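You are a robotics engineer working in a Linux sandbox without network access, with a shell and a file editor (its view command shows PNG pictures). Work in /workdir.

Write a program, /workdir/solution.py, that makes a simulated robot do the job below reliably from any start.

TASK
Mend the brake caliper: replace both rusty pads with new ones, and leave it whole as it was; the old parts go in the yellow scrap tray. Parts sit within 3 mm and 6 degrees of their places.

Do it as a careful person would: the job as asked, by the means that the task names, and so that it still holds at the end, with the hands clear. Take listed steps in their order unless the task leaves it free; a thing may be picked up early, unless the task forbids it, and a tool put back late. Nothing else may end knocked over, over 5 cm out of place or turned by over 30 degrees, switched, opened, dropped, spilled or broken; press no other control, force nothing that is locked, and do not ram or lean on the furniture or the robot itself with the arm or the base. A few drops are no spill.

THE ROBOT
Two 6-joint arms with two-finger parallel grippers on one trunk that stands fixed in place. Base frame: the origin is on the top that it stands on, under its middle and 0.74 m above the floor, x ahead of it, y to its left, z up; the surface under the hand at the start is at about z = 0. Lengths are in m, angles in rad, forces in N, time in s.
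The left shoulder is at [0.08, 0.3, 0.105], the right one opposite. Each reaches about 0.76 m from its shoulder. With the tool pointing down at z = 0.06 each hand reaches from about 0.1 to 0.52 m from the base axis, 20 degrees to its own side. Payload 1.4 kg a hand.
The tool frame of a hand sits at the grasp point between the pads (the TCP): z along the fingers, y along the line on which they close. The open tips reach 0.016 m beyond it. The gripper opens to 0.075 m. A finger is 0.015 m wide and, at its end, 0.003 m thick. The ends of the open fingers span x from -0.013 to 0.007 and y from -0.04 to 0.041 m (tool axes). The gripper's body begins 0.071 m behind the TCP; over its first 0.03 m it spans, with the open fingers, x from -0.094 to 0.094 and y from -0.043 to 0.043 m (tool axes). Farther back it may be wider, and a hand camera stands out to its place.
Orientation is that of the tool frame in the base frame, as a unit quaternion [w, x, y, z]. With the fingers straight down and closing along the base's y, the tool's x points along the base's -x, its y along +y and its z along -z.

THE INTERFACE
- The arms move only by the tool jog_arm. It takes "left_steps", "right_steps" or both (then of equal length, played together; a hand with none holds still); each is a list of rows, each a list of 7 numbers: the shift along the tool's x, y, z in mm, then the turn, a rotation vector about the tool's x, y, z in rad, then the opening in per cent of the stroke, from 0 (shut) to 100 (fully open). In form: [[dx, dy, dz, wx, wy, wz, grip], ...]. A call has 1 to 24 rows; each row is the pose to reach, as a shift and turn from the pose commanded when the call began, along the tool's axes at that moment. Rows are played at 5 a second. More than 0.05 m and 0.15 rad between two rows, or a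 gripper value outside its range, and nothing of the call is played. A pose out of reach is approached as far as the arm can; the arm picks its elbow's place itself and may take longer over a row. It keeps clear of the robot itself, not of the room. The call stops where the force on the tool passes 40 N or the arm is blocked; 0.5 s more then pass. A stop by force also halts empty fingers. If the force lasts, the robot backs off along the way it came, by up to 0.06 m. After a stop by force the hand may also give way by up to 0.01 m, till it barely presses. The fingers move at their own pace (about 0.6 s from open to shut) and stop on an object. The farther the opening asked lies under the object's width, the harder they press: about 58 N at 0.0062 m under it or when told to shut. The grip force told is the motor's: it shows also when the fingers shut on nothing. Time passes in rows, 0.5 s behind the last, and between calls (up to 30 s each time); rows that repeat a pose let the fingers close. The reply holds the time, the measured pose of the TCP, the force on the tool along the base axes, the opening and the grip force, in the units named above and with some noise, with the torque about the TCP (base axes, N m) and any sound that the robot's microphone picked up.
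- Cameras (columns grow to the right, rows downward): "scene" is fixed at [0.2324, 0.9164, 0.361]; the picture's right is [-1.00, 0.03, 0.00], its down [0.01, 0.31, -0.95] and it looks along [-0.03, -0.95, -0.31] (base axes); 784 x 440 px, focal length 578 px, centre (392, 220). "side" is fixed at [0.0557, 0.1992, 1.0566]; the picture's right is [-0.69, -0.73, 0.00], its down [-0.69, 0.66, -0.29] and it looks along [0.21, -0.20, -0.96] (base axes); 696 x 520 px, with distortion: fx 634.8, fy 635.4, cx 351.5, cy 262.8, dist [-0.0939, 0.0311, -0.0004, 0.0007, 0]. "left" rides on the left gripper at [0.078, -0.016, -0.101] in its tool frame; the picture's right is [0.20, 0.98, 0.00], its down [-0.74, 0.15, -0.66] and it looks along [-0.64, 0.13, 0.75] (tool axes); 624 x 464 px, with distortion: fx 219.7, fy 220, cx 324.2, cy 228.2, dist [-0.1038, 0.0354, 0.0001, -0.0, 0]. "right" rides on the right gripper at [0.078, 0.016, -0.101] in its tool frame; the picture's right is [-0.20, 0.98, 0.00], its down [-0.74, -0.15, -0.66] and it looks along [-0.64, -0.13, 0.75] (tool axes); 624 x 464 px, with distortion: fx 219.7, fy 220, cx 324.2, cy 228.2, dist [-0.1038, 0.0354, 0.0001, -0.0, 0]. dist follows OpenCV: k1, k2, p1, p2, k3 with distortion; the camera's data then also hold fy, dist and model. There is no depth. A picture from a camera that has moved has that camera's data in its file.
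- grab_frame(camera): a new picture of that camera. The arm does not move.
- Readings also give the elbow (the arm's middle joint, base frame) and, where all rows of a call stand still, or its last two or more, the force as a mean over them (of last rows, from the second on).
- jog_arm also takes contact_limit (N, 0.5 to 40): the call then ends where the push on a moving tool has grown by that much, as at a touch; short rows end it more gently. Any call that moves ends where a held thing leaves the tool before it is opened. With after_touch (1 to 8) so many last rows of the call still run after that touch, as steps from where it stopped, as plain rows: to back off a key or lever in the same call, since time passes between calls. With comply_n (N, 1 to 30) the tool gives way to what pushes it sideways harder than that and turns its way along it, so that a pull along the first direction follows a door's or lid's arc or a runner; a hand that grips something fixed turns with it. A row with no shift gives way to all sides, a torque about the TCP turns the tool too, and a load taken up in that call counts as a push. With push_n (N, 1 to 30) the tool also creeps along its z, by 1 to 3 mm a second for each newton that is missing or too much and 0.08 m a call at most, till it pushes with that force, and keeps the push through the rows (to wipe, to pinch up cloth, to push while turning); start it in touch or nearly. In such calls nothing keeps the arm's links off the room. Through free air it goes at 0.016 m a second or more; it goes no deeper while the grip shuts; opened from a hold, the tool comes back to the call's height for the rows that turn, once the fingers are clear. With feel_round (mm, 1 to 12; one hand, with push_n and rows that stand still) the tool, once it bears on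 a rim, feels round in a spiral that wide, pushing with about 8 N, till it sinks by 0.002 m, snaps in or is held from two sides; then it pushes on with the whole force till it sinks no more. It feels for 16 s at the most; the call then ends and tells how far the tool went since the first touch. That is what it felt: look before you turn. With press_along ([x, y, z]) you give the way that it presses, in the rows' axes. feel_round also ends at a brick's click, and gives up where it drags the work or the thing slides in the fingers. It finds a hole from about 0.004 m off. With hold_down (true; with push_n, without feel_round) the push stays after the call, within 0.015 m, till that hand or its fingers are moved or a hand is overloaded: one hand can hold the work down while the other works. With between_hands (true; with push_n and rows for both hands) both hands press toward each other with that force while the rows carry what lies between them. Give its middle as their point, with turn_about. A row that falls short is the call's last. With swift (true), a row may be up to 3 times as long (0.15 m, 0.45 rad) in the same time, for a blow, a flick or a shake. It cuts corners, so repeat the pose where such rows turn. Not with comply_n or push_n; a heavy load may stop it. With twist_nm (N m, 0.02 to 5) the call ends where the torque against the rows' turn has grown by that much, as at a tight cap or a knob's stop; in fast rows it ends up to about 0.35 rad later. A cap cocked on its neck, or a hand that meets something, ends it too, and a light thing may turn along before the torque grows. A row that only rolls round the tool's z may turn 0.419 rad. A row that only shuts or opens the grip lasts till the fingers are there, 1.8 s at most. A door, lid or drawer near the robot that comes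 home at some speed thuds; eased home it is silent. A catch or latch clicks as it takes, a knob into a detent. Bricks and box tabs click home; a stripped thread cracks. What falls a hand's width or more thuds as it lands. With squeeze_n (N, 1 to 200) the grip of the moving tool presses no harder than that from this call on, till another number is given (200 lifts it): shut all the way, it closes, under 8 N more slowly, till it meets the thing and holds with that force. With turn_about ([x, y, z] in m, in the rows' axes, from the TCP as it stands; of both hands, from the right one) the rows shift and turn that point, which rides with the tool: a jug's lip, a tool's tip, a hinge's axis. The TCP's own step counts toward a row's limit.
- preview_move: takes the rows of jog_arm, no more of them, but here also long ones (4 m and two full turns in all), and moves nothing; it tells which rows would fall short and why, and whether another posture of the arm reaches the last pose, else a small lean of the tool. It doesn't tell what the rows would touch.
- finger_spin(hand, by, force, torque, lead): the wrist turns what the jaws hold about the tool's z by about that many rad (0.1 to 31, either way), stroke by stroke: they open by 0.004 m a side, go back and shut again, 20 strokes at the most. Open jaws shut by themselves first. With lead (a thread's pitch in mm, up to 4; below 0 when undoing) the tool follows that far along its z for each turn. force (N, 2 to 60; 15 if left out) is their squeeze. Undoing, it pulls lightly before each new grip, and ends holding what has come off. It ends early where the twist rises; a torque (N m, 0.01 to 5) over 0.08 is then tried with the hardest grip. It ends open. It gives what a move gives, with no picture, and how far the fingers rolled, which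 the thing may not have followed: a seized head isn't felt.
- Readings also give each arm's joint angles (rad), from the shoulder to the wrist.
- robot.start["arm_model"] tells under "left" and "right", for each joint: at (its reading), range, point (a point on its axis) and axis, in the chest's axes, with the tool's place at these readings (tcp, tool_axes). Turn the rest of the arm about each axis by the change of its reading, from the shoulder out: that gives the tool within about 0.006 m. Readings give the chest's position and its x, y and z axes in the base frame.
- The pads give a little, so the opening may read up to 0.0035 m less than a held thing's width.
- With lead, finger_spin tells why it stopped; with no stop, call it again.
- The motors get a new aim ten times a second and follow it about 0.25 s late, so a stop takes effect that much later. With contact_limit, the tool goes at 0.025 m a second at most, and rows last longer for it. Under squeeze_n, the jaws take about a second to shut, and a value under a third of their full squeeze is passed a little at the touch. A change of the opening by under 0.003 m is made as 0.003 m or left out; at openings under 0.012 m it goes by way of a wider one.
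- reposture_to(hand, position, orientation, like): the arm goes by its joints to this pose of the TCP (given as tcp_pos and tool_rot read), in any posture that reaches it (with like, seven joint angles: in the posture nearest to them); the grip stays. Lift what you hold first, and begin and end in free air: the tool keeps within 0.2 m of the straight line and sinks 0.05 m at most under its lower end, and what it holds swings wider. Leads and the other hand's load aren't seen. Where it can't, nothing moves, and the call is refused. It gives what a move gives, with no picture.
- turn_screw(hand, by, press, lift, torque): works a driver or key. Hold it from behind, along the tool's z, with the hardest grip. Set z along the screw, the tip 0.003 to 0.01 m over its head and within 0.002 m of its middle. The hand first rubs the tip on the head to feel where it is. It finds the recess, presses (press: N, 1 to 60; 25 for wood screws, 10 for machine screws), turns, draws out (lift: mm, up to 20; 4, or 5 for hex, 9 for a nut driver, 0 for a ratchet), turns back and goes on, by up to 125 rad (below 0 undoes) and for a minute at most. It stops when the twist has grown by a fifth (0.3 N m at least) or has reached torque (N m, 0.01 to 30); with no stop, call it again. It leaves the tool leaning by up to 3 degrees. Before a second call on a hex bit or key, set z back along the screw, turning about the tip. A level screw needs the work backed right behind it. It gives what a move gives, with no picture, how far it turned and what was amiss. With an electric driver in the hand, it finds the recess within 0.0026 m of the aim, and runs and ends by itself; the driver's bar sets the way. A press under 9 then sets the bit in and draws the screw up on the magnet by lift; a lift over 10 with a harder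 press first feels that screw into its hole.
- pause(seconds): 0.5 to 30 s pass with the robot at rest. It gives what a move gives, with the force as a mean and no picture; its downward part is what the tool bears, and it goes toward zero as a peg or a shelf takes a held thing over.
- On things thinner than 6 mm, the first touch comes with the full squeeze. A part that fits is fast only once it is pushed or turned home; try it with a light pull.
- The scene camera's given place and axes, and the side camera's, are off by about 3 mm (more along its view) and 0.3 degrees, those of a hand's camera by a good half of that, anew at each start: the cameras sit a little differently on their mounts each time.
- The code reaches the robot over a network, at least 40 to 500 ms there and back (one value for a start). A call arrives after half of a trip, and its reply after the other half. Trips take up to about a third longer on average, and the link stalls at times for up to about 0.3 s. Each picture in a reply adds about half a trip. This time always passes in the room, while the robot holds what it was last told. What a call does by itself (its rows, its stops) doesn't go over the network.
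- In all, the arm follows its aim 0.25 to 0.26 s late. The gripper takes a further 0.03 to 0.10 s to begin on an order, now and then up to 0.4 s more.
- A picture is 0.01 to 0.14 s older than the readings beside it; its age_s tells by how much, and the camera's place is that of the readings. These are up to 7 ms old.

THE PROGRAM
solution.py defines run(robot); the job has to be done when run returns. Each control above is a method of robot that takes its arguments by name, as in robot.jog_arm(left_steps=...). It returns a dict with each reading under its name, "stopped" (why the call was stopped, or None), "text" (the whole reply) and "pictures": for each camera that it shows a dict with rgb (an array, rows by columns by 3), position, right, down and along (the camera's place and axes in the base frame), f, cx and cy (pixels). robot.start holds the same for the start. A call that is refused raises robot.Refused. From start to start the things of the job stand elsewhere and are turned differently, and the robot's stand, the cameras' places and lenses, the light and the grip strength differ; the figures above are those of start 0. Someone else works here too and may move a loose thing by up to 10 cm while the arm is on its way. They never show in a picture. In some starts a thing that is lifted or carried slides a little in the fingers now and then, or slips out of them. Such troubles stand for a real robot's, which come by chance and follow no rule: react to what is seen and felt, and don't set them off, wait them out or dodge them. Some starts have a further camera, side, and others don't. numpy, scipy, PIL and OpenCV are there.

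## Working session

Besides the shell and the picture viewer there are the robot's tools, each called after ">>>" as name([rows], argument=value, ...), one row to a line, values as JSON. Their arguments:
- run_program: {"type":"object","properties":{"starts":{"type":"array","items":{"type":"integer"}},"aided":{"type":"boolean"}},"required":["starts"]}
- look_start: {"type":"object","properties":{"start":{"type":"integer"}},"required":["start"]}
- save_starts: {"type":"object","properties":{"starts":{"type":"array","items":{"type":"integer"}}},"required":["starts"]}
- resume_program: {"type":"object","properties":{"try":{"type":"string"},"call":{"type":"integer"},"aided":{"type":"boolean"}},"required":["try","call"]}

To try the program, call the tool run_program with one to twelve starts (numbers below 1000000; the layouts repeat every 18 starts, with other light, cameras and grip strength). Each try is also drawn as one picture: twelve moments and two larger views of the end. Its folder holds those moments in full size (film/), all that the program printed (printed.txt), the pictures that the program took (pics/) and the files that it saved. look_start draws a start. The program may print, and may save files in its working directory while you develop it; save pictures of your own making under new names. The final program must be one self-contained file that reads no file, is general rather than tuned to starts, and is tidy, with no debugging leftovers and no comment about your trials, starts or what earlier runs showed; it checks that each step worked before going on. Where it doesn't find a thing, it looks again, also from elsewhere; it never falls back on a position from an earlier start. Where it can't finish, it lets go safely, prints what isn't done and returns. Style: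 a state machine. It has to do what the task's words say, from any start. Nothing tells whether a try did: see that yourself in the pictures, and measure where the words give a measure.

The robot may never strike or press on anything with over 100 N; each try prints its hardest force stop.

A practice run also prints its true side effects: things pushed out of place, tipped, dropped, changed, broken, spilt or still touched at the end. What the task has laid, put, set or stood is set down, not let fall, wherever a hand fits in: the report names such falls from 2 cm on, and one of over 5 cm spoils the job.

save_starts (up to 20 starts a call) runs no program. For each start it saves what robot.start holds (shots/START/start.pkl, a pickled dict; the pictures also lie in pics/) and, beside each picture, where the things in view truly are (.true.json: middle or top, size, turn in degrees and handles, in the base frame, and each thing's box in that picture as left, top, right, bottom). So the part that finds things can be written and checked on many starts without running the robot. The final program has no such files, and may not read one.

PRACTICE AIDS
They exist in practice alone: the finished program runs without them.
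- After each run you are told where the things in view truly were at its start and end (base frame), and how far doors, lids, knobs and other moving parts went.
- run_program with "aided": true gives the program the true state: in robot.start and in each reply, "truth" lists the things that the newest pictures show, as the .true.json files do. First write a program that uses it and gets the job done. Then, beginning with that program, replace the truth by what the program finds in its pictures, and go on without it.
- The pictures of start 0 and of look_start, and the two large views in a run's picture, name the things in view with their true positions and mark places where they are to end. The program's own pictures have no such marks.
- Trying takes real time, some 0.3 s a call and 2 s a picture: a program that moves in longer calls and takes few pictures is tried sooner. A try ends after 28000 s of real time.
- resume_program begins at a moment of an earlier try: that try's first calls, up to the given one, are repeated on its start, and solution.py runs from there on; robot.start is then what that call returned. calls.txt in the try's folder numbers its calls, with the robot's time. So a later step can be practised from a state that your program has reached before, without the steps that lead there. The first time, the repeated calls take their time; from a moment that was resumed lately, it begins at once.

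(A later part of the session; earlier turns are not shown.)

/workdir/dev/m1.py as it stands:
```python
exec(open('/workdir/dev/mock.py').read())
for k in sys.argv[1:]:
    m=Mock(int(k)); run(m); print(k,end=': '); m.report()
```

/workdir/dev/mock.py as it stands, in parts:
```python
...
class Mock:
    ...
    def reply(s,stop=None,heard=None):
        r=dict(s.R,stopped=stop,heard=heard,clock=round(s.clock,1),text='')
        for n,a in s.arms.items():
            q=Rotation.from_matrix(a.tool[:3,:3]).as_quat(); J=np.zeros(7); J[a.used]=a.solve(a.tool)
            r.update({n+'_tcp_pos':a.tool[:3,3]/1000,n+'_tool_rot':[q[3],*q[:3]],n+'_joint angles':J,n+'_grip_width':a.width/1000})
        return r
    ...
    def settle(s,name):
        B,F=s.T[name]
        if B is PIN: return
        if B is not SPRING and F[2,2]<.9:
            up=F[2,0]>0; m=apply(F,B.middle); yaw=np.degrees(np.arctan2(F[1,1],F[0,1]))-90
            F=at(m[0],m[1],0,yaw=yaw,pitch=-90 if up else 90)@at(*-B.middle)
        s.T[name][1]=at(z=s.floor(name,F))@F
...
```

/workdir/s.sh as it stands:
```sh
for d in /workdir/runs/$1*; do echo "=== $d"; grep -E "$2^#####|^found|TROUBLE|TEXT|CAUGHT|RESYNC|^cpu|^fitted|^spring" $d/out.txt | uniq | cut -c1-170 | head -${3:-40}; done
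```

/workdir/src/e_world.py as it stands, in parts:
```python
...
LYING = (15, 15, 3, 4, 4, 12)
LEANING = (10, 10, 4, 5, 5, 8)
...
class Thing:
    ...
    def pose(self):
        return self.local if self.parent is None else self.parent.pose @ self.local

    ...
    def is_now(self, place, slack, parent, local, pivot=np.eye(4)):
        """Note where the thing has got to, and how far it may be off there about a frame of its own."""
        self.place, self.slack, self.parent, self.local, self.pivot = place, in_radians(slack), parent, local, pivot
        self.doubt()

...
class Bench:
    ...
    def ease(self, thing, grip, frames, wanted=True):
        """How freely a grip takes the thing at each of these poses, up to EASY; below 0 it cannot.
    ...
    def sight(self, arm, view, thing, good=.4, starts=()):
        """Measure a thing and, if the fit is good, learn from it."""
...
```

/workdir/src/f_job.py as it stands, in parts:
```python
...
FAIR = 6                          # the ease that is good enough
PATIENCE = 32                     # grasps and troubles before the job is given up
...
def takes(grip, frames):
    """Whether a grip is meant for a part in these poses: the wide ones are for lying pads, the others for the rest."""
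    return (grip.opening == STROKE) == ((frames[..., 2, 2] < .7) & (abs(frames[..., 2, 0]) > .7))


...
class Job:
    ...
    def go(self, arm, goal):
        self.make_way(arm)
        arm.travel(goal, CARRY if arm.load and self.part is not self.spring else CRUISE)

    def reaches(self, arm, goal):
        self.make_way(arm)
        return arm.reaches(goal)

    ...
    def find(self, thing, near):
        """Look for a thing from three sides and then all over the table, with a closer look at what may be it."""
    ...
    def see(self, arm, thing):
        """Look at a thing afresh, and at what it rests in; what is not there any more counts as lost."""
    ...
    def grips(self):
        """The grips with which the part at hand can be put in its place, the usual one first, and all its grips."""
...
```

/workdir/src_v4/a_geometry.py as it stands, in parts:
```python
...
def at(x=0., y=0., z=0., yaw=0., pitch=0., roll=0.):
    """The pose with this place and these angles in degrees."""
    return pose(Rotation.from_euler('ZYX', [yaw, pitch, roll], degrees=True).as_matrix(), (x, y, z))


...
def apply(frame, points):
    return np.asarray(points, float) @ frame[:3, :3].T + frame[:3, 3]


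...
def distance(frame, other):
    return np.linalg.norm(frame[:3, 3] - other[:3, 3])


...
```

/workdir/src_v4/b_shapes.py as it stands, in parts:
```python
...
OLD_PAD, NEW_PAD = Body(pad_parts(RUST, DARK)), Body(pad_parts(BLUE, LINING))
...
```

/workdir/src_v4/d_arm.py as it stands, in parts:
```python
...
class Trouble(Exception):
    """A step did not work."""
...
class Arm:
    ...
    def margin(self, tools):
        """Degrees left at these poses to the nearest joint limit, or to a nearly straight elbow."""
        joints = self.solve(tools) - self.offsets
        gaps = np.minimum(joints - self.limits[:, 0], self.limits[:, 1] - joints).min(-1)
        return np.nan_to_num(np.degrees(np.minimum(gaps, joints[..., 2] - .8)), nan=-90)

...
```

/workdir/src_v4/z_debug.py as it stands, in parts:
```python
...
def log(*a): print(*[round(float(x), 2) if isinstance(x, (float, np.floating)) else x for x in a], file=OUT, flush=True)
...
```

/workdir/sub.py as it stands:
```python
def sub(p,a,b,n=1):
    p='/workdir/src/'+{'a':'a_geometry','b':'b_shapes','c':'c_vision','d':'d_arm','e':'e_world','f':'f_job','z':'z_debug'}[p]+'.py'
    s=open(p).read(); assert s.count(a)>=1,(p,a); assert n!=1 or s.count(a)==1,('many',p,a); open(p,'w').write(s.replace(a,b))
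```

```bash
cd /workdir && grep -n -E "^spot|== (take|set_down|look_for) spring|spring q|not where" runs/024_start9/out.txt | cut -c1-140 | head -30; grep -n -B12 -A3 "TROUBLE the pin is not where" runs/024_start17/out.txt | cut -c1-160
```

```text
113:== take spring 0 133.4
117:  #18 n35 spring q0.85 n211 l0.88 [-0.1 0.2 -0.0 0.0 -0.1 0.3] 
120:  #19 n38 spring q0.76 n176 l0.80 [0.1 0.1 -0.1 0.0 0.2 -0.1] 
122:  #20 n39 spring q0.78 n182 l0.72 [-0.2 0.2 0.1 0.4 0.1 -0.3] 
124:== set_down spring 0 152.8
125:spot [ 155. -125.] 45.0 1.0
126:  #21 n40 spring q0.77 n178 l0.74 [-0.3 0.2 0.3 0.3 0.3 0.1] 
134:  #22 n41 spring q0.84 n202 l0.92 [1.8 -1.6 1.3 -0.2 -0.0 0.1] 
196:spot [ 260. -110.] 45.0 1.0
292:spot [ 275. -110.] 75.0 1.0
351:spot [ 260. -110.] 150.0 1.0
475:spot [125. -20.] 180.0 1.0
521:== take spring 0 674.6
522:  #90 n160 spring q0.79 n249 l0.91 [0.1 -1.7 0.9 -0.2 -0.0 0.1] 
523:  #91 n161 spring q0.00 n0 l0.00 [-0.2 0.2 -0.0 0.0 0.0 0.0] BAD
524:  #91 n162 spring q0.00 n0 l0.00 [-0.0 0.0 -0.0 0.0 0.0 -0.0] BAD
525:TROUBLE the spring is not where it was [([-188, -184, 6], -51.0, 0)]
527:== look_for spring 0 684.6
560:  #92 n166 spring q0.84 n290 l0.79 [1.3 -0.1 0.1 0.0 0.0 9.7] 
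562:== take spring 0 696.9
564:  #93 n167 spring q0.87 n253 l0.90 [-2.4 1.7 -0.1 -0.1 0.0 0.1] 
565:  #94 n168 spring q0.87 n198 l0.88 [0.5 0.2 0.8 0.2 -0.0 -0.0] 
566:  #95 n169 spring q0.81 n161 l0.83 [-0.1 0.2 0.9 0.2 -0.1 -0.1] 
571:== look_for spring 0 732.0
604:  #96 n173 spring q0.88 n299 l0.79 [-0.0 1.6 0.1 0.0 0.0 9.0] 
606:== take spring 0 735.5
608:  #97 n174 spring q0.86 n280 l0.85 [-2.2 0.9 0.1 -0.0 0.0 0.2] 
609:  #98 n175 spring q0.87 n203 l0.89 [-0.2 0.1 0.7 0.1 -0.0 0.0] 
610:  #99 n176 spring q0.78 n163 l0.80 [0.4 1.0 0.6 0.2 -0.0 -0.1] 
612:  #100 n177 spring q0.75 n132 l0.84 [-0.1 -0.3 0.5 -0.4 -0.2 -0.2] 
21-   guess table False q0.80 n484 l0.85 [ 293. -204.   38.] [-0.  0.  1.]
22-   guess table False q0.82 n490 l0.85 [ 293. -204.   38.] [-0. -0.  1.]
23-   guess table False q0.81 n487 l0.85 [ 293. -204.   38.] [-0. -0.  1.]
24-   guess table False q0.81 n486 l0.85 [ 293. -204.   38.] [-0.  0.  1.]
25-   guess table False q0.81 n490 l0.85 [ 293. -204.   38.] [-0. -0.  1.]
26-  #5 n4 holder q0.81 n489 l0.46 [1.3 -2.1 -0.4 -0.0 0.0 -5.4] 
27-== take pin -1 28.5
28-  #6 n5 caliper q0.68 n635 l0.89 [0.0 -2.2 2.3 -0.4 -0.1 -0.2] 
29-  #6 n6 pin q0.61 n112 l0.63 [-0.4 0.1 0.0 -0.0 -0.2 0.2] 
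30-  #7 n7 caliper q0.63 n516 l0.93 [-0.3 -0.6 0.6 -0.0 -0.0 -0.1] BAD
31-  #7 n8 caliper q0.64 n521 l0.93 [-0.2 -0.6 0.5 -0.0 -0.0 -0.1] 
32-  #7 n9 pin q0.38 n64 l0.68 [-0.2 0.1 0.0 -0.0 -0.2 0.0] BAD
33:TROUBLE the pin is not where it was [([-8, 24, 87], -90.0, 90), ([-8, -24, 87], -90.0, 90)]
34-== regroup pin -1 48.5
35-== look_for pin -1 51.4
36-  #8 n10 caliper q0.82 n900 l0.92 [2.0 -0.8 1.3 -0.2 -0.3 0.2] 
```

```bash
cd /workdir && cat > /tmp/p11.py <<'E'
import sys; sys.path.insert(0,'/workdir')
from sub import sub
sub('e','''        self.boxes = np.array([np.c_[corners.min(0), corners.max(0)] for corners, _ in body.parts])
        self.is_now(place, slack, parent, local)
''','''        self.boxes = np.array([np.c_[corners.min(0), corners.max(0)] for corners, _ in body.parts])
        self.place, self.left_at = place, None    # left_at: where it last left a hand
        self.is_now(place, slack, parent, local)
''')
sub('e','''        self.place, self.slack, self.parent, self.local, self.pivot = place''','''        if self.place == 'held':
            self.left_at = apply(self.pose, self.body.middle)[:2]
        self.place, self.slack, self.parent, self.local, self.pivot = place''')
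sub('e','''            edges = result.quality * min(result.count / 90, 1) * thing.known
''','''            firm = thing.slack[2] < 3
            edges = result.quality * min(result.count / (90 if firm else 140), 1) * thing.known
''')
sub('e','''(.9 if guess[1] in (LYING, LEANING) else 1))''','''(1 if firm else .9))''')
sub('f','''        self.find(thing, thing.pose[:2, 3])
        if thing.body is OLD_PAD''','''        self.find(thing, thing.pose[:2, 3] if thing.left_at is None else thing.left_at)
        if thing.body is OLD_PAD''')
sub('f','''        for place, turn in [(near, 0), (near, -45), (near, 45)] + [(place, 0) for place in others]:
''','''        turns = np.roll((0, -45, 45), len(self.tried))
        for place, turn in [(near, turn) for turn in turns] + [(place, 0) for place in others]:
''')
sub('f','''        self.patience = self.patience_at_grasp = PATIENCE
''','''        self.tried = []                             # the grips tried since the last one that held
        self.patience = self.patience_at_grasp = PATIENCE
''')
sub('f','''    def first_to_reach(self, grips, frames):
        """The first of the grips that can easily hold the part at all of these poses, or else the last."""
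        return next((grip for grip in grips[:-1] if grip.arm.margin(np.array(frames) @ grip.pose).min() > FAIR
                     and self.reaches(grip.arm, frames[-1] @ grip.pose)), grips[-1])
''','''    def misses(self, grip):
        return sum(other.arm is grip.arm and np.allclose(other.pose, grip.pose) for other in self.tried)

    def first_to_reach(self, grips, frames):
        """The first of the grips that can easily hold the part at all of these poses, or else the last."""
        return next((grip for grip in grips[:-1] if grip.arm.margin(np.array(frames) @ grip.pose).min() > FAIR
                     and self.misses(grip) < 2 and self.reaches(grip.arm, frames[-1] @ grip.pose)), grips[-1])
''')
sub('f','''        arm.opening = grip.opening
        self.go(arm, at(z=heights[0])''','''        arm.opening = grip.opening
        self.tried.append(grip)
        self.go(arm, at(z=heights[0])''')
sub('f','''            self.see(arm, part)
            arm.settle(at(z=height) @ part.pose @ grip.pose, .7 + height / 15)
''','''            self.see(arm, part, .3)
            arm.settle(at(z=height) @ part.pose @ grip.pose, .7 + height / 15)
        if distance(arm.pose, part.pose @ grip.pose) > 4:
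            raise Trouble(f'the hand does not get down to the {part.name}')
''')
sub('f','''        self.grip, arm.load = grip, arm.width
''','''        self.grip, self.tried, arm.load = grip, [], arm.width
''')
sub('f','''    def see(self, arm, thing):''','''    def see(self, arm, thing, good=.4):''')
sub('f','''not self.bench.sight(arm, view, thing):
            missing = thing''','''not self.bench.sight(arm, view, thing, good):
            missing = thing''')
sub('f','''        rated = [(grip, self.bench.ease(part, grip, part.pose[None], takes(grip, part.pose))[0]) for grip in final + every]
''','''        rated = [(grip, self.bench.ease(part, grip, part.pose[None], takes(grip, part.pose))[0]
                  / max(self.misses(grip), 1) ** 2) for grip in final + every]
''')
sub('z',"""    if 'short' in reply.get('text', '') or reply.get('stopped'): log('TEXT', reply['text'].split('_elbow')[-1][:300].replace('\\n', ' | '))
""","""    if ' (row ' in reply.get('text', ''): log('TEXT', next(l for l in reply['text'].split('\\n') if ' (row ' in l)[:260])
""")
E
python /tmp/p11.py && sh mk.sh && grep -n "'table'" src/f_job.py | cut -c1-150; (timeout 500 python dev/m1.py 9 > /tmp/a.txt 2>&1 & timeout 500 python dev/m1.py 3 > /tmp/b.txt 2>&1; wait; cat /tmp/a.txt /tmp/b.txt)
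```

```text
328:                + [(spring, 'table', self.set_down)] * refit
368:            if direct and self.goal != 'table':
425:                part.is_now('table', slack, None, spot, inverse(spot) @ under)
Trouble: dropped.
Trouble: dropped.
Trouble: dropped.
Trouble: dropped.
Both pads are replaced, and the caliper is whole again.
9: spring 0.1 0; pin-1 0.0 0; old-1 [ 17. -51.  12.]; new-1 0.2 0; pin1 0.0 0; old1 [17. 51. 12.]; new1 0.4 0; 288 calls 82 pics 461 /tmp/mock_7714.txt
Trouble: dropped.
Trouble: dropped.
Trouble: dropped.
Trouble: dropped.
Both pads are replaced, and the caliper is whole again.
3: spring 0.7 1; pin-1 0.4 0; old-1 [ 20. -45.  12.]; new-1 0.2 0; pin1 0.0 0; old1 [20. 45. 12.]; new1 3.9 0; 292 calls 84 pics 523 /tmp/mock_7713.txt
```

>>> run_program(starts=[9,14,17,3], aided=true)

```text
start 9: the program ran to its end; ended at 731 s after 540 calls; force stops 0; side effects: none; picture: runs/025_start9/film.png
truly, at the start (base frame, m): new blue pad middle [0.316, -0.225, 0.043], turned -60.0 degrees; new blue pad middle [0.377, -0.191, 0.043], turned -60.0 degrees; pad spring middle [0.26, 0.05, 0.087], turned -90.0 degrees; pad pin middle [0.252, 0.074, 0.087], turned -90.0 degrees; pad pin middle [0.252, 0.026, 0.087], turned -90.0 degrees; rusty pad middle [0.246, 0.05, 0.063], turned -90.0 degrees; rusty pad middle [0.274, 0.05, 0.063], turned 90.0 degrees; scrap top [0.22, 0.305, 0.004], turned -90.0 degrees; pad holder middle [0.346, -0.208, 0.013], turned -60.0 degrees; leaflet middle [0.484, 0.13, 0.133], turned -95.0 degrees; brake fluid bottle middle [0.58, -0.37, 0.088], turned -90.0 degrees; yellow scrap tray middle [0.22, 0.305, 0.014], turned -90.0 degrees; copper grease can middle [0.57, -0.47, 0.108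], turned -105.0 degrees; brake pad box middle [0.57, 0.54, 0.038], turned -86.0 degrees; engine oil bottle middle [0.57, -0.7, 0.112], turned -82.0 degrees
truly, at the end (base frame, m): new blue pad middle [0.246, 0.05, 0.063], turned -90.0 degrees; new blue pad middle [0.274, 0.051, 0.063], turned 90.0 degrees; pad spring middle [0.261, 0.051, 0.087], turned -90.0 degrees; pad pin middle [0.252, 0.074, 0.087], turned -90.0 degrees; pad pin middle [0.252, 0.026, 0.087], turned -90.0 degrees; rusty pad middle [0.233, 0.289, 0.012], turned -26.0 degrees; rusty pad middle [0.232, 0.349, 0.015], turned -165.0 degrees; scrap top [0.22, 0.305, 0.004], turned -90.0 degrees; yellow scrap tray middle [0.22, 0.305, 0.014], turned -90.0 degrees; pad holder middle [0.346, -0.208, 0.013], turned -60.0 degrees; copper grease can middle [0.57, -0.47, 0.108], turned -105.0 degrees; brake pad box middle [0.57, 0.54, 0.038], turned -86.0 degrees; brake fluid bottle middle [0.58, -0.37, 0.088], turned -90.0 degrees; engine oil bottle middle [0.57, -0.7, 0.112], turned -82.0 degrees
Trouble: dropped.
Trouble: dropped.
Trouble: dropped.
Trouble: dropped.
Trouble: dropped.
Both pads are replaced, and the caliper is whole again.

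start 14: the program ran to its end; ended at 578 s after 403 calls; force stops 0; side effects: bp pad0 is still touched; picture: runs/025_start14/film.png
truly, at the start (base frame, m): new blue pad middle [0.313, -0.182, 0.043], turned -80.0 degrees; new blue pad middle [0.382, -0.169, 0.043], turned -80.0 degrees; pad spring middle [0.36, 0.05, 0.087], turned -90.0 degrees; pad pin middle [0.352, 0.074, 0.087], turned -90.0 degrees; pad pin middle [0.352, 0.026, 0.087], turned -90.0 degrees; rusty pad middle [0.346, 0.05, 0.063], turned -90.0 degrees; rusty pad middle [0.374, 0.05, 0.063], turned 90.0 degrees; scrap top [0.32, 0.305, 0.004], turned -90.0 degrees; yellow scrap tray middle [0.32, 0.305, 0.014], turned -90.0 degrees; pad holder middle [0.348, -0.175, 0.013], turned -80.0 degrees; leaflet middle [0.579, 0.148, 0.133], turned -89.0 degrees; brake fluid bottle middle [0.68, -0.37, 0.088], turned -90.0 degrees; copper grease can middle [0.67, -0.47, 0.108], turned -105.0 degrees; brake pad box middle [0.67, 0.54, 0.038], turned -86.0 degrees
truly, at the end (base frame, m): new blue pad middle [0.208, -0.055, 0.05], turned -76.0 degrees; new blue pad middle [0.382, -0.169, 0.043], turned -80.0 degrees; pad spring middle [0.195, 0.127, 0.006], turned -45.0 degrees; pad pin middle [0.283, 0.074, 0.084], turned -90.0 degrees; pad pin middle [0.281, 0.026, 0.083], turned -91.0 degrees; rusty pad middle [0.318, 0.261, 0.012], turned 6.0 degrees; rusty pad middle [0.319, 0.351, 0.012], turned 176.0 degrees; scrap top [0.32, 0.305, 0.004], turned -90.0 degrees; pad holder middle [0.348, -0.175, 0.013], turned -80.0 degrees; yellow scrap tray middle [0.32, 0.305, 0.014], turned -90.0 degrees; leaflet middle [0.579, 0.148, 0.133], turned -89.0 degrees
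Trouble: dropped.
Trouble: dropped.
Trouble: dropped.
Trouble: something slipped out of the right hand.
Trouble: the new pad is not where it was.
Trouble: the left hand cannot reach a place.
Trouble: the left hand cannot reach a place.
Trouble: the left hand cannot reach a place.
Trouble: the left hand cannot reach a place.
Trouble: the left hand cannot reach a place.
Trouble: the left hand cannot reach a place.
Trouble: the left hand cannot reach a place.
Trouble: the left hand cannot reach a place.
Trouble: the left hand cannot reach a place.
Trouble: the left hand cannot reach a place.
Trouble: the left hand cannot reach a place.
Trouble: the left hand cannot reach a place.
Trouble: the left hand cannot reach a place.
Trouble: the left hand cannot reach a place.
Trouble: the left hand cannot reach a place.
Trouble: the left hand cannot reach a place.
Trouble: the left hand cannot reach a place.
Trouble: the left hand cannot reach a place.
Trouble: the left hand cannot reach a place.
Trouble: the left hand cannot reach a place.
Trouble: the left hand cannot reach a place.
Trouble: the left hand cannot reach a place.
Trouble: the left hand cannot reach a place.
Trouble: the left hand cannot reach a place.
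Trouble: the left hand cannot reach a place.
Trouble: the left hand cannot reach a place.
Not done, as these are not in their places: new pad, new pad, spring, pin, pin.

start 17: the program ran to its end; ended at 478 s after 434 calls; force stops 0; side effects: none; picture: runs/025_start17/film.png
truly, at the start (base frame, m): new blue pad middle [0.268, -0.216, 0.043], turned -64.0 degrees; new blue pad middle [0.332, -0.186, 0.043], turned -64.0 degrees; pad spring middle [0.31, 0.0, 0.087], turned -90.0 degrees; pad pin middle [0.302, 0.024, 0.087], turned -90.0 degrees; pad pin middle [0.302, -0.024, 0.087], turned -90.0 degrees; rusty pad middle [0.296, 0.0, 0.063], turned -90.0 degrees; rusty pad middle [0.324, 0.0, 0.063], turned 90.0 degrees; scrap top [0.27, 0.255, 0.004], turned -90.0 degrees; yellow scrap tray middle [0.27, 0.255, 0.014], turned -90.0 degrees; pad holder middle [0.3, -0.201, 0.013], turned -64.0 degrees; brake fluid bottle middle [0.63, -0.42, 0.088], turned -90.0 degrees; brake pad box middle [0.62, 0.49, 0.038], turned -86.0 degrees; copper grease can middle [0.62, -0.52, 0.108], turned -105.0 degrees; leaflet middle [0.549, 0.014, 0.133], turned -100.0 degrees
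truly, at the end (base frame, m): new blue pad middle [0.296, 0.001, 0.063], turned -90.0 degrees; new blue pad middle [0.324, 0.0, 0.063], turned 91.0 degrees; pad spring middle [0.31, 0.0, 0.087], turned -90.0 degrees; pad pin middle [0.302, 0.024, 0.087], turned -90.0 degrees; pad pin middle [0.302, -0.024, 0.087], turned -90.0 degrees; rusty pad middle [0.289, 0.209, 0.012], turned -12.0 degrees; rusty pad middle [0.287, 0.301, 0.012], turned 179.0 degrees; scrap top [0.27, 0.255, 0.004], turned -90.0 degrees; yellow scrap tray middle [0.27, 0.255, 0.014], turned -90.0 degrees; pad holder middle [0.3, -0.201, 0.013], turned -65.0 degrees; copper grease can middle [0.62, -0.52, 0.108], turned -105.0 degrees; brake fluid bottle middle [0.63, -0.42, 0.088], turned -90.0 degrees; brake pad box middle [0.62, 0.49, 0.038], turned -86.0 degrees
Both pads are replaced, and the caliper is whole again.

start 3: the program ran to its end; ended at 643 s after 476 calls; force stops 0; side effects: none; picture: runs/025_start3/film.png
truly, at the start (base frame, m): new blue pad middle [0.33, -0.314, 0.043], turned -79.0 degrees; new blue pad middle [0.399, -0.3, 0.043], turned -79.0 degrees; pad spring middle [0.31, -0.05, 0.087], turned -90.0 degrees; pad pin middle [0.302, -0.026, 0.087], turned -90.0 degrees; pad pin middle [0.302, -0.074, 0.087], turned -90.0 degrees; rusty pad middle [0.296, -0.05, 0.063], turned -90.0 degrees; rusty pad middle [0.324, -0.05, 0.063], turned 90.0 degrees; scrap top [0.27, 0.205, 0.004], turned -90.0 degrees; pad holder middle [0.365, -0.307, 0.013], turned -79.0 degrees; yellow scrap tray middle [0.27, 0.205, 0.014], turned -90.0 degrees; brake pad box middle [0.62, 0.44, 0.038], turned -86.0 degrees; brake fluid bottle middle [0.63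, -0.47, 0.088], turned -90.0 degrees; leaflet middle [0.528, 0.017, 0.133], turned -96.0 degrees; copper grease can middle [0.62, -0.57, 0.108], turned -105.0 degrees
truly, at the end (base frame, m): new blue pad middle [0.296, -0.049, 0.063], turned -90.0 degrees; new blue pad middle [0.324, -0.051, 0.063], turned 90.0 degrees; pad spring middle [0.31, -0.05, 0.087], turned -90.0 degrees; pad pin middle [0.302, -0.026, 0.087], turned -90.0 degrees; pad pin middle [0.302, -0.074, 0.087], turned -90.0 degrees; rusty pad middle [0.284, 0.162, 0.012], turned -10.0 degrees; rusty pad middle [0.288, 0.252, 0.012], turned 159.0 degrees; scrap top [0.27, 0.205, 0.004], turned -90.0 degrees; pad holder middle [0.364, -0.307, 0.013], turned -79.0 degrees; yellow scrap tray middle [0.27, 0.205, 0.014], turned -90.0 degrees; copper grease can middle [0.62, -0.57, 0.108], turned -105.0 degrees; brake pad box middle [0.62, 0.44, 0.038], turned -86.0 degrees; brake fluid bottle middle [0.63, -0.47, 0.088], turned -90.0 degrees
Trouble: dropped.
Trouble: dropped.
Both pads are replaced, and the caliper is whole again.
```

```bash
cd /workdir && sh s.sh 025 "" 22; grep -n -m1 -B24 -A4 "cannot reach a place" runs/025_start14/out.txt | grep -v guess | cut -c1-170
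```

```text
=== /workdir/runs/025_start14
##### DROP old pad [-23.5 2.5 102.9 0.6 0.9 -0.3]
TROUBLE dropped [([-17, 2, 101], -91.0, 20), ([14, 0, 63], 90.0, 0)]
found old pad fallen [343.3 55.1 62.4 -2.1 -19.0 0.4] [([-17, 2, 101], -91.0, 20), ([14, 0, 63], 90.0, 0)]
##### DROP new pad [-19.9 4.0 104.3 1.0 0.6 0.3]
TROUBLE dropped [([-15, -1, 91], -90.0, 39), ([22, -219, 43], -80.0, 0)]
found new pad fallen [335.2 70.4 61.6 35.1 -2.9 -1.1] [([-15, -1, 91], -90.0, 39), ([22, -219, 43], -80.0, 0)]
##### DROP new pad [-187.1 -29.7 25.4 0.1 0.3 -45.4]
TROUBLE dropped [([-156, -11, 33], -138.0, 0), ([22, -219, 43], -80.0, 0)]
found new pad table [192.5 47.0 0.0 0.1 0.3 -47.7] [([-156, -11, 33], -138.0, 0), ([22, -219, 43], -80.0, 0)]
TROUBLE something slipped out of the right hand [([-219, -109, 21], 139.0, 83), ([22, -219, 43], -80.0, 0)]
found new pad table [129.0 -86.8 -1.0 -95.2 -47.5 -96.4] [([-205, -112, 8], 142.0, 90), ([22, -219, 43], -80.0, 0)]
TROUBLE the new pad is not where it was [([-169, -37, 8], -177.0, 90), ([22, -219, 43], -80.0, 0)]
found new pad table [192.9 -2.0 0.0 -68.7 -69.0 -69.1] [([-160, -21, 8], -180.0, 90), ([22, -219, 43], -80.0, 0)]
TROUBLE the left hand cannot reach a place [([-152, -105, 50], -76.0, 90), ([22, -219, 43], -80.0, 0)]
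cpu 130.28 clock 544.2
=== /workdir/runs/025_start17
fitted [0.1 0.0 -0.0 -0.0 0.3 0.2] [([-14, 1, 63], -90.0, 0), ([21, -186, 43], -65.0, 0)]
fitted [0.1 -0.1 0.0 -0.0 0.2 0.4] [([-14, 1, 63], -90.0, 0), ([14, 0, 63], 91.0, 0)]
spring [0.3 0.2 -0.4 -0.3 -0.4 0.2] [([0, 0, 87], -90.0, 0)]
cpu 49.05 clock 478.1
=== /workdir/runs/025_start3
##### DROP spring [0.7 -0.1 107.8 0.2 0.2 0.1]
TROUBLE dropped [([0, 0, 87], -90.0, 0)]
found spring ajar [313.3 -50.3 80.6 0.0 -0.4 0.4] [([0, 0, 87], -90.0, 0)]
##### DROP spring [-0.6 1.3 106.4 1.4 -0.1 0.4]
TROUBLE dropped [([-1, 0, 87], -90.0, 0)]
found spring ajar [312.6 -50.0 80.1 -0.1 -0.3 0.3] [([-1, 0, 87], -90.0, 0)]
fitted [-0.0 0.3 -0.1 -0.1 -0.0 -0.2] [([-14, 1, 63], -90.0, 0), ([89, -250, 43], -79.0, 0)]
fitted [0.2 -0.2 0.0 0.0 0.1 0.1] [([-14, 1, 63], -90.0, 0), ([14, -1, 63], 90.0, 0)]
spring [0.1 0.4 -0.3 -0.1 -0.1 0.0] [([0, 0, 87], -90.0, 0)]
cpu 69.19 clock 642.6
=== /workdir/runs/025_start9
##### DROP spring [0.6 -1.4 109.2 -0.0 -0.0 -0.1]
TROUBLE dropped [([1, 0, 87], -90.0, 0)]
found spring ajar [256.6 49.8 81.0 -0.3 -0.3 0.4] [([1, 0, 87], -90.0, 0)]
##### DROP old pad [-39.5 185.2 52.6 -22.1 39.4 56.4]
TROUBLE dropped [([-27, 239, 12], -26.0, 90), ([14, 0, 63], 90.0, 0)]
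found old pad tray [212.6 261.7 19.8 -50.6 80.5 49.9] [([-27, 239, 12], -26.0, 90), ([14, 0, 63], 90.0, 0)]
TEXT left hand out of reach, approached as far as the arm can: row 8 (row 8: joint 4 at its end (1 is at the shoulder); short by 0.006 m and 0.0 rad)
found old pad tray [219.3 385.1 20.9 53.2 72.8 -61.2] [([-27, 239, 12], -26.0, 90), ([-28, 299, 15], -165.0, 84)]
##### DROP new pad [50.6 -279.8 36.4 -0.3 0.4 29.8]
TROUBLE dropped [([56, -276, 43], -60.0, 0), ([117, -241, 43], -60.0, 0)]
found new pad holder [310.3 -227.9 10.1 0.0 -0.1 30.1] [([56, -276, 43], -60.0, 0), ([117, -241, 43], -60.0, 0)]
##### DROP new pad [-18.8 2.9 106.7 0.6 0.0 0.6]
TROUBLE dropped [([-14, -1, 91], -92.0, 40), ([117, -241, 43], -61.0, 0)]
found new pad fallen [236.2 70.8 63.8 40.7 2.0 -1.0] [([-14, -1, 91], -92.0, 40), ([117, -241, 43], -61.0, 0)]
##### DROP new pad [-20.2 17.1 87.1 39.7 1.3 -2.0]
TROUBLE dropped [([-13, 0, 91], -93.0, 44), ([117, -241, 43], -61.0, 0)]
found new pad fallen [236.4 73.3 64.6 44.0 2.8 -1.4] [([-13, 0, 91], -93.0, 44), ([117, -241, 43], -61.0, 0)]
fitted [0.1 -0.2 0.1 0.1 0.0 0.1] [([-14, -1, 63], -90.0, 0), ([117, -241, 43], -61.0, 0)]
fitted [0.1 -0.1 0.0 0.0 0.1 -0.1] [([-14, -1, 63], -90.0, 0), ([14, 1, 63], 90.0, 0)]
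spring [1.3 0.8 -0.1 0.1 -0.5 0.2] [([1, 1, 87], -90.0, 0)]
cpu 106.31 clock 730.6
448-  #71 n115 new pad q0.72 n262 l0.50 [1.7 -0.7 0.1 0.5 0.2 0.4] 
449-found new pad table [192.9 -2.0 0.0 -68.7 -69.0 -69.1] [([-160, -21, 8], -180.0, 90), ([22, -219, 43], -80.0, 0)]
450-== take new pad -1 479.8
451-stopover left 10.81 9.92 1 9.92 68.01
452-  #72 n116 new pad q0.81 n241 l0.84 [-0.9 -1.3 0.5 -1.4 1.3 0.6] 
453-  #73 n117 new pad q0.86 n208 l0.84 [-0.1 0.0 0.3 -0.7 0.2 0.1] 
454-  #74 n118 new pad q0.82 n151 l0.82 [-0.4 0.3 -0.1 -0.3 0.2 0.0] 
455-grasp new pad 42.5 [-0.5 -0.1 -1.0 -0.0 0.2 0.2]
456-  #75 n119 new pad q0.88 n151 l0.84 [0.6 0.3 0.8 0.2 -0.1 0.0] 
457-    in hand [0.5 -0.2 -0.9 0.2 0.1 -0.0] 42.5
458-== set_down new pad -1 521.6
459-spot [170.  10.] -45.0 0.0
460-  #76 n120 new pad q0.75 n140 l0.87 [-0.1 -0.0 -3.4 -0.6 0.4 0.0] 
461-bare 0.23 1.0
462-spot [140. -20.] 60.0 0.0
463-  #77 n121 new pad q0.85 n148 l0.88 [0.3 -0.1 -0.1 -0.3 -0.7 -0.1] 
464-bare 0.26 0.96
465-spot [170. -80.] 105.0 0.0
466-  #78 n122 new pad q0.87 n197 l0.91 [0.2 0.2 0.3 0.7 -1.4 -0.1] 
467-bare 0.23 0.94
468-spot [200. -50.] 15.0 0.0
469-  #79 n123 new pad q0.88 n169 l0.91 [0.0 -0.1 -0.1 -0.7 -0.2 0.1] 
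470-bare 0.24 0.93
471-spot [140. -50.] 120.0 0.0
472:TROUBLE the left hand cannot reach a place [([-152, -105, 50], -76.0, 90), ([22, -219, 43], -80.0, 0)]
473-== regroup new pad -1 544.2
474-== set_down new pad -1 544.2
475-spot [ 200. -110.] 105.0 0.0
476-TROUBLE the left hand cannot reach a place [([-152, -105, 50], -76.0, 90), ([22, -219, 43], -80.0, 0)]
```

```bash
cd /workdir && ls -la . src && wc -l src/* && cat mk.sh && cat sub.py && cat s.sh o.sh
```

```text
.:
total 176
drwxr-xr-x 13 agent agent  4096 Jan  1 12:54 .
drwxr-xr-x 22 root  root   4096 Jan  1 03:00 ..
-rw-r--r--  1 agent agent   216 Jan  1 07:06 crop.py
drwxr-xr-x  2 agent agent  4096 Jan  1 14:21 dev
-rw-r--r--  1 agent agent   625 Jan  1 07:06 dump.py
-rw-r--r--  1 agent agent   244 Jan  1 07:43 mk.sh
-rw-r--r--  1 agent agent    49 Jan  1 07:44 o.sh
-rw-r--r--  1 agent agent   652 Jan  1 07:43 ov.py
-rw-r--r--  1 agent agent   259 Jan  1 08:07 ov2.py
drwxr-xr-x  2 agent agent  4096 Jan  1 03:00 pics
drwxr-xr-x 61 agent agent  4096 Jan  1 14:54 runs
-rw-r--r--  1 agent agent   175 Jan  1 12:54 s.sh
drwxr-xr-x 20 agent agent  4096 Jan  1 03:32 shots
-rw-r--r--  1 agent agent 90047 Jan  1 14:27 solution.py
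drwxr-xr-x  2 agent agent  4096 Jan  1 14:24 src
drwxr-xr-x  2 agent agent  4096 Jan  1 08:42 src_v1
drwxr-xr-x  2 agent agent  4096 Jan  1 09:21 src_v2
drwxr-xr-x  2 agent agent  4096 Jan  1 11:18 src_v3
drwxr-xr-x  2 agent agent  4096 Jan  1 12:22 src_v4
drwxr-xr-x  3 agent agent  4096 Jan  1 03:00 start0
-rw-r--r--  1 agent agent   279 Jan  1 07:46 sub.py
-rw-r--r--  1 agent agent   501 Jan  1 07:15 tile.py
drwxr-xr-x  2 agent agent  4096 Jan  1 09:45 v

src:
total 116
drwxr-xr-x  2 agent agent  4096 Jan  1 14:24 .
drwxr-xr-x 13 agent agent  4096 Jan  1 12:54 ..
-rw-r--r--  1 agent agent  2874 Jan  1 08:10 a_geometry.py
-rw-r--r--  1 agent agent  9809 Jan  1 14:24 b_shapes.py
-rw-r--r--  1 agent agent 13853 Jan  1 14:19 c_vision.py
-rw-r--r--  1 agent agent 13582 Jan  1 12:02 d_arm.py
-rw-r--r--  1 agent agent 16956 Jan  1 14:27 e_world.py
-rw-r--r--  1 agent agent 29478 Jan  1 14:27 f_job.py
-rw-r--r--  1 agent agent   863 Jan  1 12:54 y_test.py
-rw-r--r--  1 agent agent  2632 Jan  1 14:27 z_debug.py
   92 src/a_geometry.py
  176 src/b_shapes.py
  245 src/c_vision.py
  262 src/d_arm.py
  291 src/e_world.py
  557 src/f_job.py
   19 src/y_test.py
   38 src/z_debug.py
 1680 total
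cd /workdir
if [ "$1" = final ]; then cat src/[a-y]_*.py | grep -v '#D$' > solution.py; else cat src/[a-z]_*.py > solution.py; fi
python -m pyflakes solution.py 2>/dev/null; python -c "import ast;ast.parse(open('/workdir/solution.py').read())"
def sub(p,a,b,n=1):
    p='/workdir/src/'+{'a':'a_geometry','b':'b_shapes','c':'c_vision','d':'d_arm','e':'e_world','f':'f_job','z':'z_debug'}[p]+'.py'
    s=open(p).read(); assert s.count(a)>=1,(p,a); assert n!=1 or s.count(a)==1,('many',p,a); open(p,'w').write(s.replace(a,b))
for d in /workdir/runs/$1*; do echo "=== $d"; grep -E "$2^#####|^found|TROUBLE|TEXT|CAUGHT|RESYNC|^cpu|^fitted|^spring" $d/out.txt | uniq | cut -c1-170 | head -${3:-40}; done
cat $(ls -d /workdir/runs/$1* | tail -1)/out.txt
```

```bash
cd /workdir && cat src/a_geometry.py src/b_shapes.py
```

```text
"""Replace both rusty pads of the brake caliper with the new ones.

The left hand draws the pins back until they hang in the near lugs, sets the spring
aside and lays the old pads in the tray. The right hand stands each new pad on the
table so that the left one can take it the right way round and lower it into the
caliper. Then the spring goes back and the pins are pressed home.

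Every thing is found by fitting its shape to the pictures of the hand cameras; the same
fits tell how far each arm truly is from its readings. Lengths are in millimetres.
"""
import itertools
from collections import namedtuple

import cv2
import numpy as np
from scipy.spatial import ConvexHull
from scipy.spatial.transform import Rotation

# ----------------------------------------------------------------------------- poses


def rotation(vector):
    return cv2.Rodrigues(np.asarray(vector, float))[0]


def turn_of(matrix):
    return Rotation.from_matrix(matrix[:3, :3]).as_rotvec()


def nearest_rotation(columns):
    u, _, vt = np.linalg.svd(np.array(columns, float).T)
    return u @ vt


def pose(axes=np.eye(3), place=(0, 0, 0)):
    result = np.eye(4)
    result[:3, :3], result[:3, 3] = axes, place
    return result


def at(x=0., y=0., z=0., yaw=0., pitch=0., roll=0.):
    """The pose with this place and these angles in degrees."""
    return pose(Rotation.from_euler('ZYX', [yaw, pitch, roll], degrees=True).as_matrix(), (x, y, z))


def inverse(frame):
    return pose(frame[:3, :3].T, -frame[:3, :3].T @ frame[:3, 3])


def apply(frame, points):
    return np.asarray(points, float) @ frame[:3, :3].T + frame[:3, 3]


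def offset(frame, origin):
    """Shift and rotation vector that lead from origin to frame."""
    return np.r_[frame[:3, 3] - origin[:3, 3], turn_of(frame @ inverse(origin))]


def nudged(frame, change):
    """The frame shifted, and turned about its own origin, by an offset."""
    return pose(rotation(change[3:]) @ frame[:3, :3], frame[:3, 3] + change[:3])


def levers(frame, point):
    """How a shift along and a turn about a frame's axes move a point that rides with it."""
    axes = np.kron(np.eye(2), frame[:3, :3])
    axes[:3] += np.cross(axes[3:].T, point - frame[:3, 3]).T
    return axes


def in_radians(values):
    """Three lengths and three angles, the angles given in degrees."""
    return np.r_[values[:3], np.radians(values[3:])]


def distance(frame, other):
    return np.linalg.norm(frame[:3, 3] - other[:3, 3])


def angle(frame, other):
    return np.degrees(np.linalg.norm(offset(frame, other)[3:]))


def yaw_of(frame):
    return np.degrees(np.arctan2(frame[1, 0], frame[0, 0]))


def tool_at(point, heading, tilt, touch=(0, 0, 0)):
    """Tool pose with its point `touch` at `point`: fingers down, then tilted towards `heading`."""
    return at(*point, yaw=heading, pitch=180 - tilt) @ at(*-np.array(touch, float))


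# ---------------------------------------------------------------------------- shapes

# Edges that border on the last two materials, the hand and steel that mirrors its surroundings, are not used.
RED, BLUE, YELLOW, RUST, STEEL, DARK, TABLE, LINING, WORN, HAND, MIRROR = range(11)
# For each material in this order: its redness, yellowness and log brightness, and their spreads.
COLOUR, SPREAD = np.array([
    [(.55, .05, -.5), (.17, .08, .6)], [(-.17, -.21, -.5), (.12, .08, .6)], [(.06, .45, -.3), (.07, .13, .6)],
    [(.24, .22, -.65), (.06, .08, .5)], [(0, .01, -.25), (.035, .04, .4)], [(0, .02, -1.3), (.04, .05, .6)],
    [(.10, .12, -.45), (.045, .05, .35)], [(.03, .06, -.7), (.04, .05, .6)], [(.12, .16, -1.6), (.08, .11, .4)],
    [(0, .02, -1.3), (.04, .05, .6)], [(0, .01, -.25), (.035, .04, .4)]], np.float32).swapaxes(0, 1)
SIGNS = (-1, 1)
AXES = {'x': [0, 1, 2], 'y': [1, 0, 2], 'z': [1, 2, 0]}


def block(x, y, z, chamfer=0.):
    """Corners of a box that spans these three ranges."""
    ranges = np.sort(np.array([x, y, z], float))
    return np.array([ranges[range(3), ends] + chamfer * (1 - 2 * np.array(ends)) * (np.arange(3) != keep)
                     for ends in itertools.product((0, 1), repeat=3) for keep in range(3 if chamfer else 1)])


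def prism(axis, span, outline):
    return np.array([[h, u, v] for h in span for u, v in outline], float)[:, AXES[axis]]


def lathe(axis, centre, profile, sides, phase=0.):
    turns = phase + np.arange(sides) * 2 * np.pi / sides
    return np.vstack([prism(axis, [h], centre + r * np.c_[np.cos(turns), np.sin(turns)]) for h, r in profile])


def placed(parts, frame):
    return [(apply(frame, corners), material) for corners, material in parts]


def caliper_parts():
    """Origin on the table under the middle; the pins run along x and are drawn towards -x."""
    parts = [(block((-75, 75), (-100, 100), (0, 8), 1.5), BLUE),
             (lathe('z', (31.9, -54), [(76, 4.6), (94.1, 4.6)], 10), DARK),
             (prism('x', (-5, 5), [(s * y, z) for s in SIGNS for y, z in ((35, 8), (35, 60), (12, 66))]), STEEL)]
    for s in SIGNS:
        parts += [(block((s * 22.2, s * 42), (-66, 66), (8, 76), 4), RED),
                  (block((-23, 23), (s * 35, s * 68), (30, 78), 4), RED),
                  (lathe('x', (0, 48), [(s * 39, 25), (s * 51.5, 25), (s * 56, 20.5)], 24), RED),
                  (lathe('x', (s * 53.1, 57.2), [(-40, 6.8), (-48.7, 6.8)], 6), DARK)]
        for t in SIGNS:
            lug = [(t * 24 + u * y, z) for u in SIGNS for y, z in ((8, 70), (8, 91.8), (7.3, 93.6), (5.5, 94.3))]
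            parts += [(prism('x', (s * 22.3, s * 42), lug), RED),
                      (lathe('z', (s * 65.2, t * 90.3), [(8, 6.9), (10.3, 6.9)], 12), STEEL),
                      (lathe('z', (s * 65.2, t * 90.3), [(8, 5.8), (14.1, 5.8)], 6), STEEL)]
    return parts


def pad_parts(paint, lining):
    """Origin at the foot of the back plate, the lining towards +x."""
    plate = [(s * y, z) for s in SIGNS for y, z in ((32, 0), (34, 2), (34, 62))]
    parts = [(prism('x', (0, 5), plate), paint)]
    for s in SIGNS:
        ear = [(s * y, z) for y, z in ((8, 61), (8, 62), (10, 66), (29.7, 66), (34, 61.8), (34, 61))]
        parts += [(prism('x', (0, 5), ear), paint), (block((3, 15), (s * 1.9, s * 30), (0, 42)), lining),
                  (lathe('x', (s * 24, 57.5), [(-.1, 3.7), (5.1, 3.7)], 8), DARK)]
    return parts


def pin_parts():
    """Origin at the end of the head, the shaft along +x."""
    return [(lathe('x', (0, 0), [(0, 6.2), (1, 7.2), (15.5, 7.2), (16.5, 6.2)], 6, np.pi / 6), YELLOW),
            (lathe('x', (0, 0), [(16.5, 6.1), (17.7, 6.1)], 12), STEEL),
            (lathe('x', (0, 0), [(16.5, 2.1), (99, 2.1), (103, 1)], 12), STEEL)]


def spring_parts():
    """Origin under the middle, level with the feet of the wings; the bar runs along x."""
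    wing = [(0, 12.5), (8.1, 12.5), (18, 1.5), (32.1, 1.5), (36.1, 5.2)]
    return [(block((-24.9, 24.9), (-7, 7), (12, 13)), STEEL)] + [
        (prism('x', (-9.9, 9.9), [(s * y, z - below) for y, z in stretch for below in (0, 1)]), material)
        for s in SIGNS for *stretch, material in zip(wing, wing[1:], (STEEL, STEEL, STEEL, MIRROR))]


def holder_parts():
    parts = [(block((-70, 70), (-45, 45), (0, 10), 1.5), DARK)]
    for slot, s in itertools.product((-35, 35), SIGNS):
        parts += [(block((slot + s * 8.1, slot + s * 13), (-39.3, 39.3), (3, 25)), DARK),
                  (block((slot - 9, slot + 9), (s * 35.7, s * 39.3), (3, 25)), DARK)]
    return parts


def tray_parts():
    parts = [(block((-77, 77), (-97, 97), (0, 4)), YELLOW)]
    for s in SIGNS:
        parts += [(block((s * 77, s * 80), (-97, 97), (0, 28)), YELLOW),
                  (block((-77, 77), (s * 97, s * 100), (0, 28)), YELLOW)]
    return parts


def finger_parts(side, material):
    """One finger of the shut gripper, in the tool frame."""
    sections = [[(x, side * y, z) for x, outer in ((5.2, thick), (web, thin)) for y in (inner, outer)]
                for z, web, inner, thick, thin in ((16, -5.9, .4, 3.7, 3.7), (-3.8, -21.9, .3, 6, 3.6),
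                                                   (-50, -65, 3.6, 23.4, 8), (-71, -94, 3.6, 23.4, 8))]
    return [(np.array(near + far), m) for near, far, m in zip(sections, sections[1:], (material, material, HAND))]


class Body:
    """A rigid shape of convex parts, with points along its edges for fitting it to pictures."""

    def __init__(self, parts, pitch=2.):
        self.parts = parts
        self.corners = np.vstack([corners for corners, _ in parts])
        self.materials = np.array([material for _, material in parts])
        self.middle = (self.corners.min(0) + self.corners.max(0)) / 2
        self.radius = np.linalg.norm(self.corners - self.middle, axis=1).max()
        planes, first, samples = [], [], []
        for corners, _ in parts:
            hull = ConvexHull(corners)
            normals = hull.equations[:, :3]
            first.append(len(planes))
            planes += list(np.unique(hull.equations.round(4), axis=0))
            for face, (triangle, neighbours) in enumerate(zip(hull.simplices, hull.neighbors)):
                for opposite, other in enumerate(neighbours):
                    if other > face and normals[face] @ normals[other] < .9995:
                        a, b = corners[np.delete(triangle, opposite)]
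                        length = np.linalg.norm(b - a)
                        count = int(length / pitch + .5)
                        samples += [(a + (b - a) * (k + .5) / count, (b - a) / length, normals[face], normals[other])
                                    for k in range(count)]
        self.planes, self.first = np.array(planes, np.float32), np.array(first)
        self.points, self.directions, self.normals_a, self.normals_b = np.array(samples).transpose(1, 0, 2)

    def skin(self, count):
        """Points strewn evenly over the outside, with their normals and materials."""
        hulls = [(corners, ConvexHull(corners), material) for corners, material in self.parts]
        triangles = np.vstack([corners[hull.simplices] for corners, hull, _ in hulls])
        faces = np.vstack([np.c_[hull.equations[:, :3], np.full(hull.nsimplex, m)] for _, hull, m in hulls])
        areas = np.linalg.norm(np.cross(*(triangles[:, 1:] - triangles[:, :1]).swapaxes(0, 1)), axis=1).cumsum()
        picks = np.searchsorted(areas, (np.arange(count) + .5) / count * areas[-1])
        weights = np.random.default_rng(0).dirichlet(np.ones(3), count)
        points, normals = np.einsum('nk,nkj->nj', weights, triangles[picks]), faces[picks, :3]
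        heights = self.planes[:, :3] @ (points + .05 * normals).T + self.planes[:, 3:]
        outside = (np.maximum.reduceat(heights, self.first) > 0).all(0)
        return points[outside], normals[outside], faces[picks, 3][outside].astype(int)

    def cast(self, frame, rays):
        """Depth, material and face number where the camera's rays meet the body standing at frame."""
        depth, material, face = np.full(len(rays), np.inf), np.full(len(rays), -1), np.full(len(rays), -1)
        centre = apply(frame, self.middle)
        near = np.flatnonzero(centre @ centre - (rays @ centre) ** 2 / (rays ** 2).sum(1) < self.radius ** 2)
        if len(near):
            eye = inverse(frame)[:3, 3].astype(np.float32)
            slope = self.planes[:, :3] @ (rays[near] @ frame[:3, :3]).T.astype(np.float32)
            slope[slope == 0] = 1e-9
            crossing = -(self.planes[:, :3] @ eye + self.planes[:, 3])[:, None] / slope
            inward = np.where(slope < 0, crossing, -np.inf)
            enter = np.maximum.reduceat(inward, self.first)
            leave = np.minimum.reduceat(np.where(slope > 0, crossing, np.inf), self.first)
            enter[(enter > leave) | (enter <= 0)] = np.inf
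            nearest = enter.min(0)
            hit = np.isfinite(nearest)
            depth[near] = nearest
            material[near] = np.where(hit, self.materials[enter.argmin(0)], -1)
            face[near] = np.where(hit, (inward == nearest).argmax(0), -1)
        return depth, material, face


CALIPER, HOLDER, TRAY = Body(caliper_parts(), 3), Body(holder_parts(), 3), Body(tray_parts(), 4)
OLD_PAD, NEW_PAD = Body(pad_parts(RUST, WORN)), Body(pad_parts(BLUE, LINING))
PIN, SPRING = Body(pin_parts(), 1.5), Body(spring_parts(), 1.5)
FINGERS = {side: Body(finger_parts(side, HAND), 20) for side in SIGNS}
PALM = Body([(block((-94, 30), (-60, 60), (-130, -74)), HAND)], 20)

# Where the parts belong, in the frame of the caliper or the holder.
PAD_SEATS = {-1: at(-21.5, 0, 30), 1: at(21.5, 0, 30, yaw=180)}
PIN_SEATS = {side: at(-59.7, side * 24, 87.5) for side in SIGNS}
SPRING_SEAT = at(z=81)
HOLDER_SEATS = {side: at(side * 35 - 7.5, 0, 10) for side in SIGNS}
```

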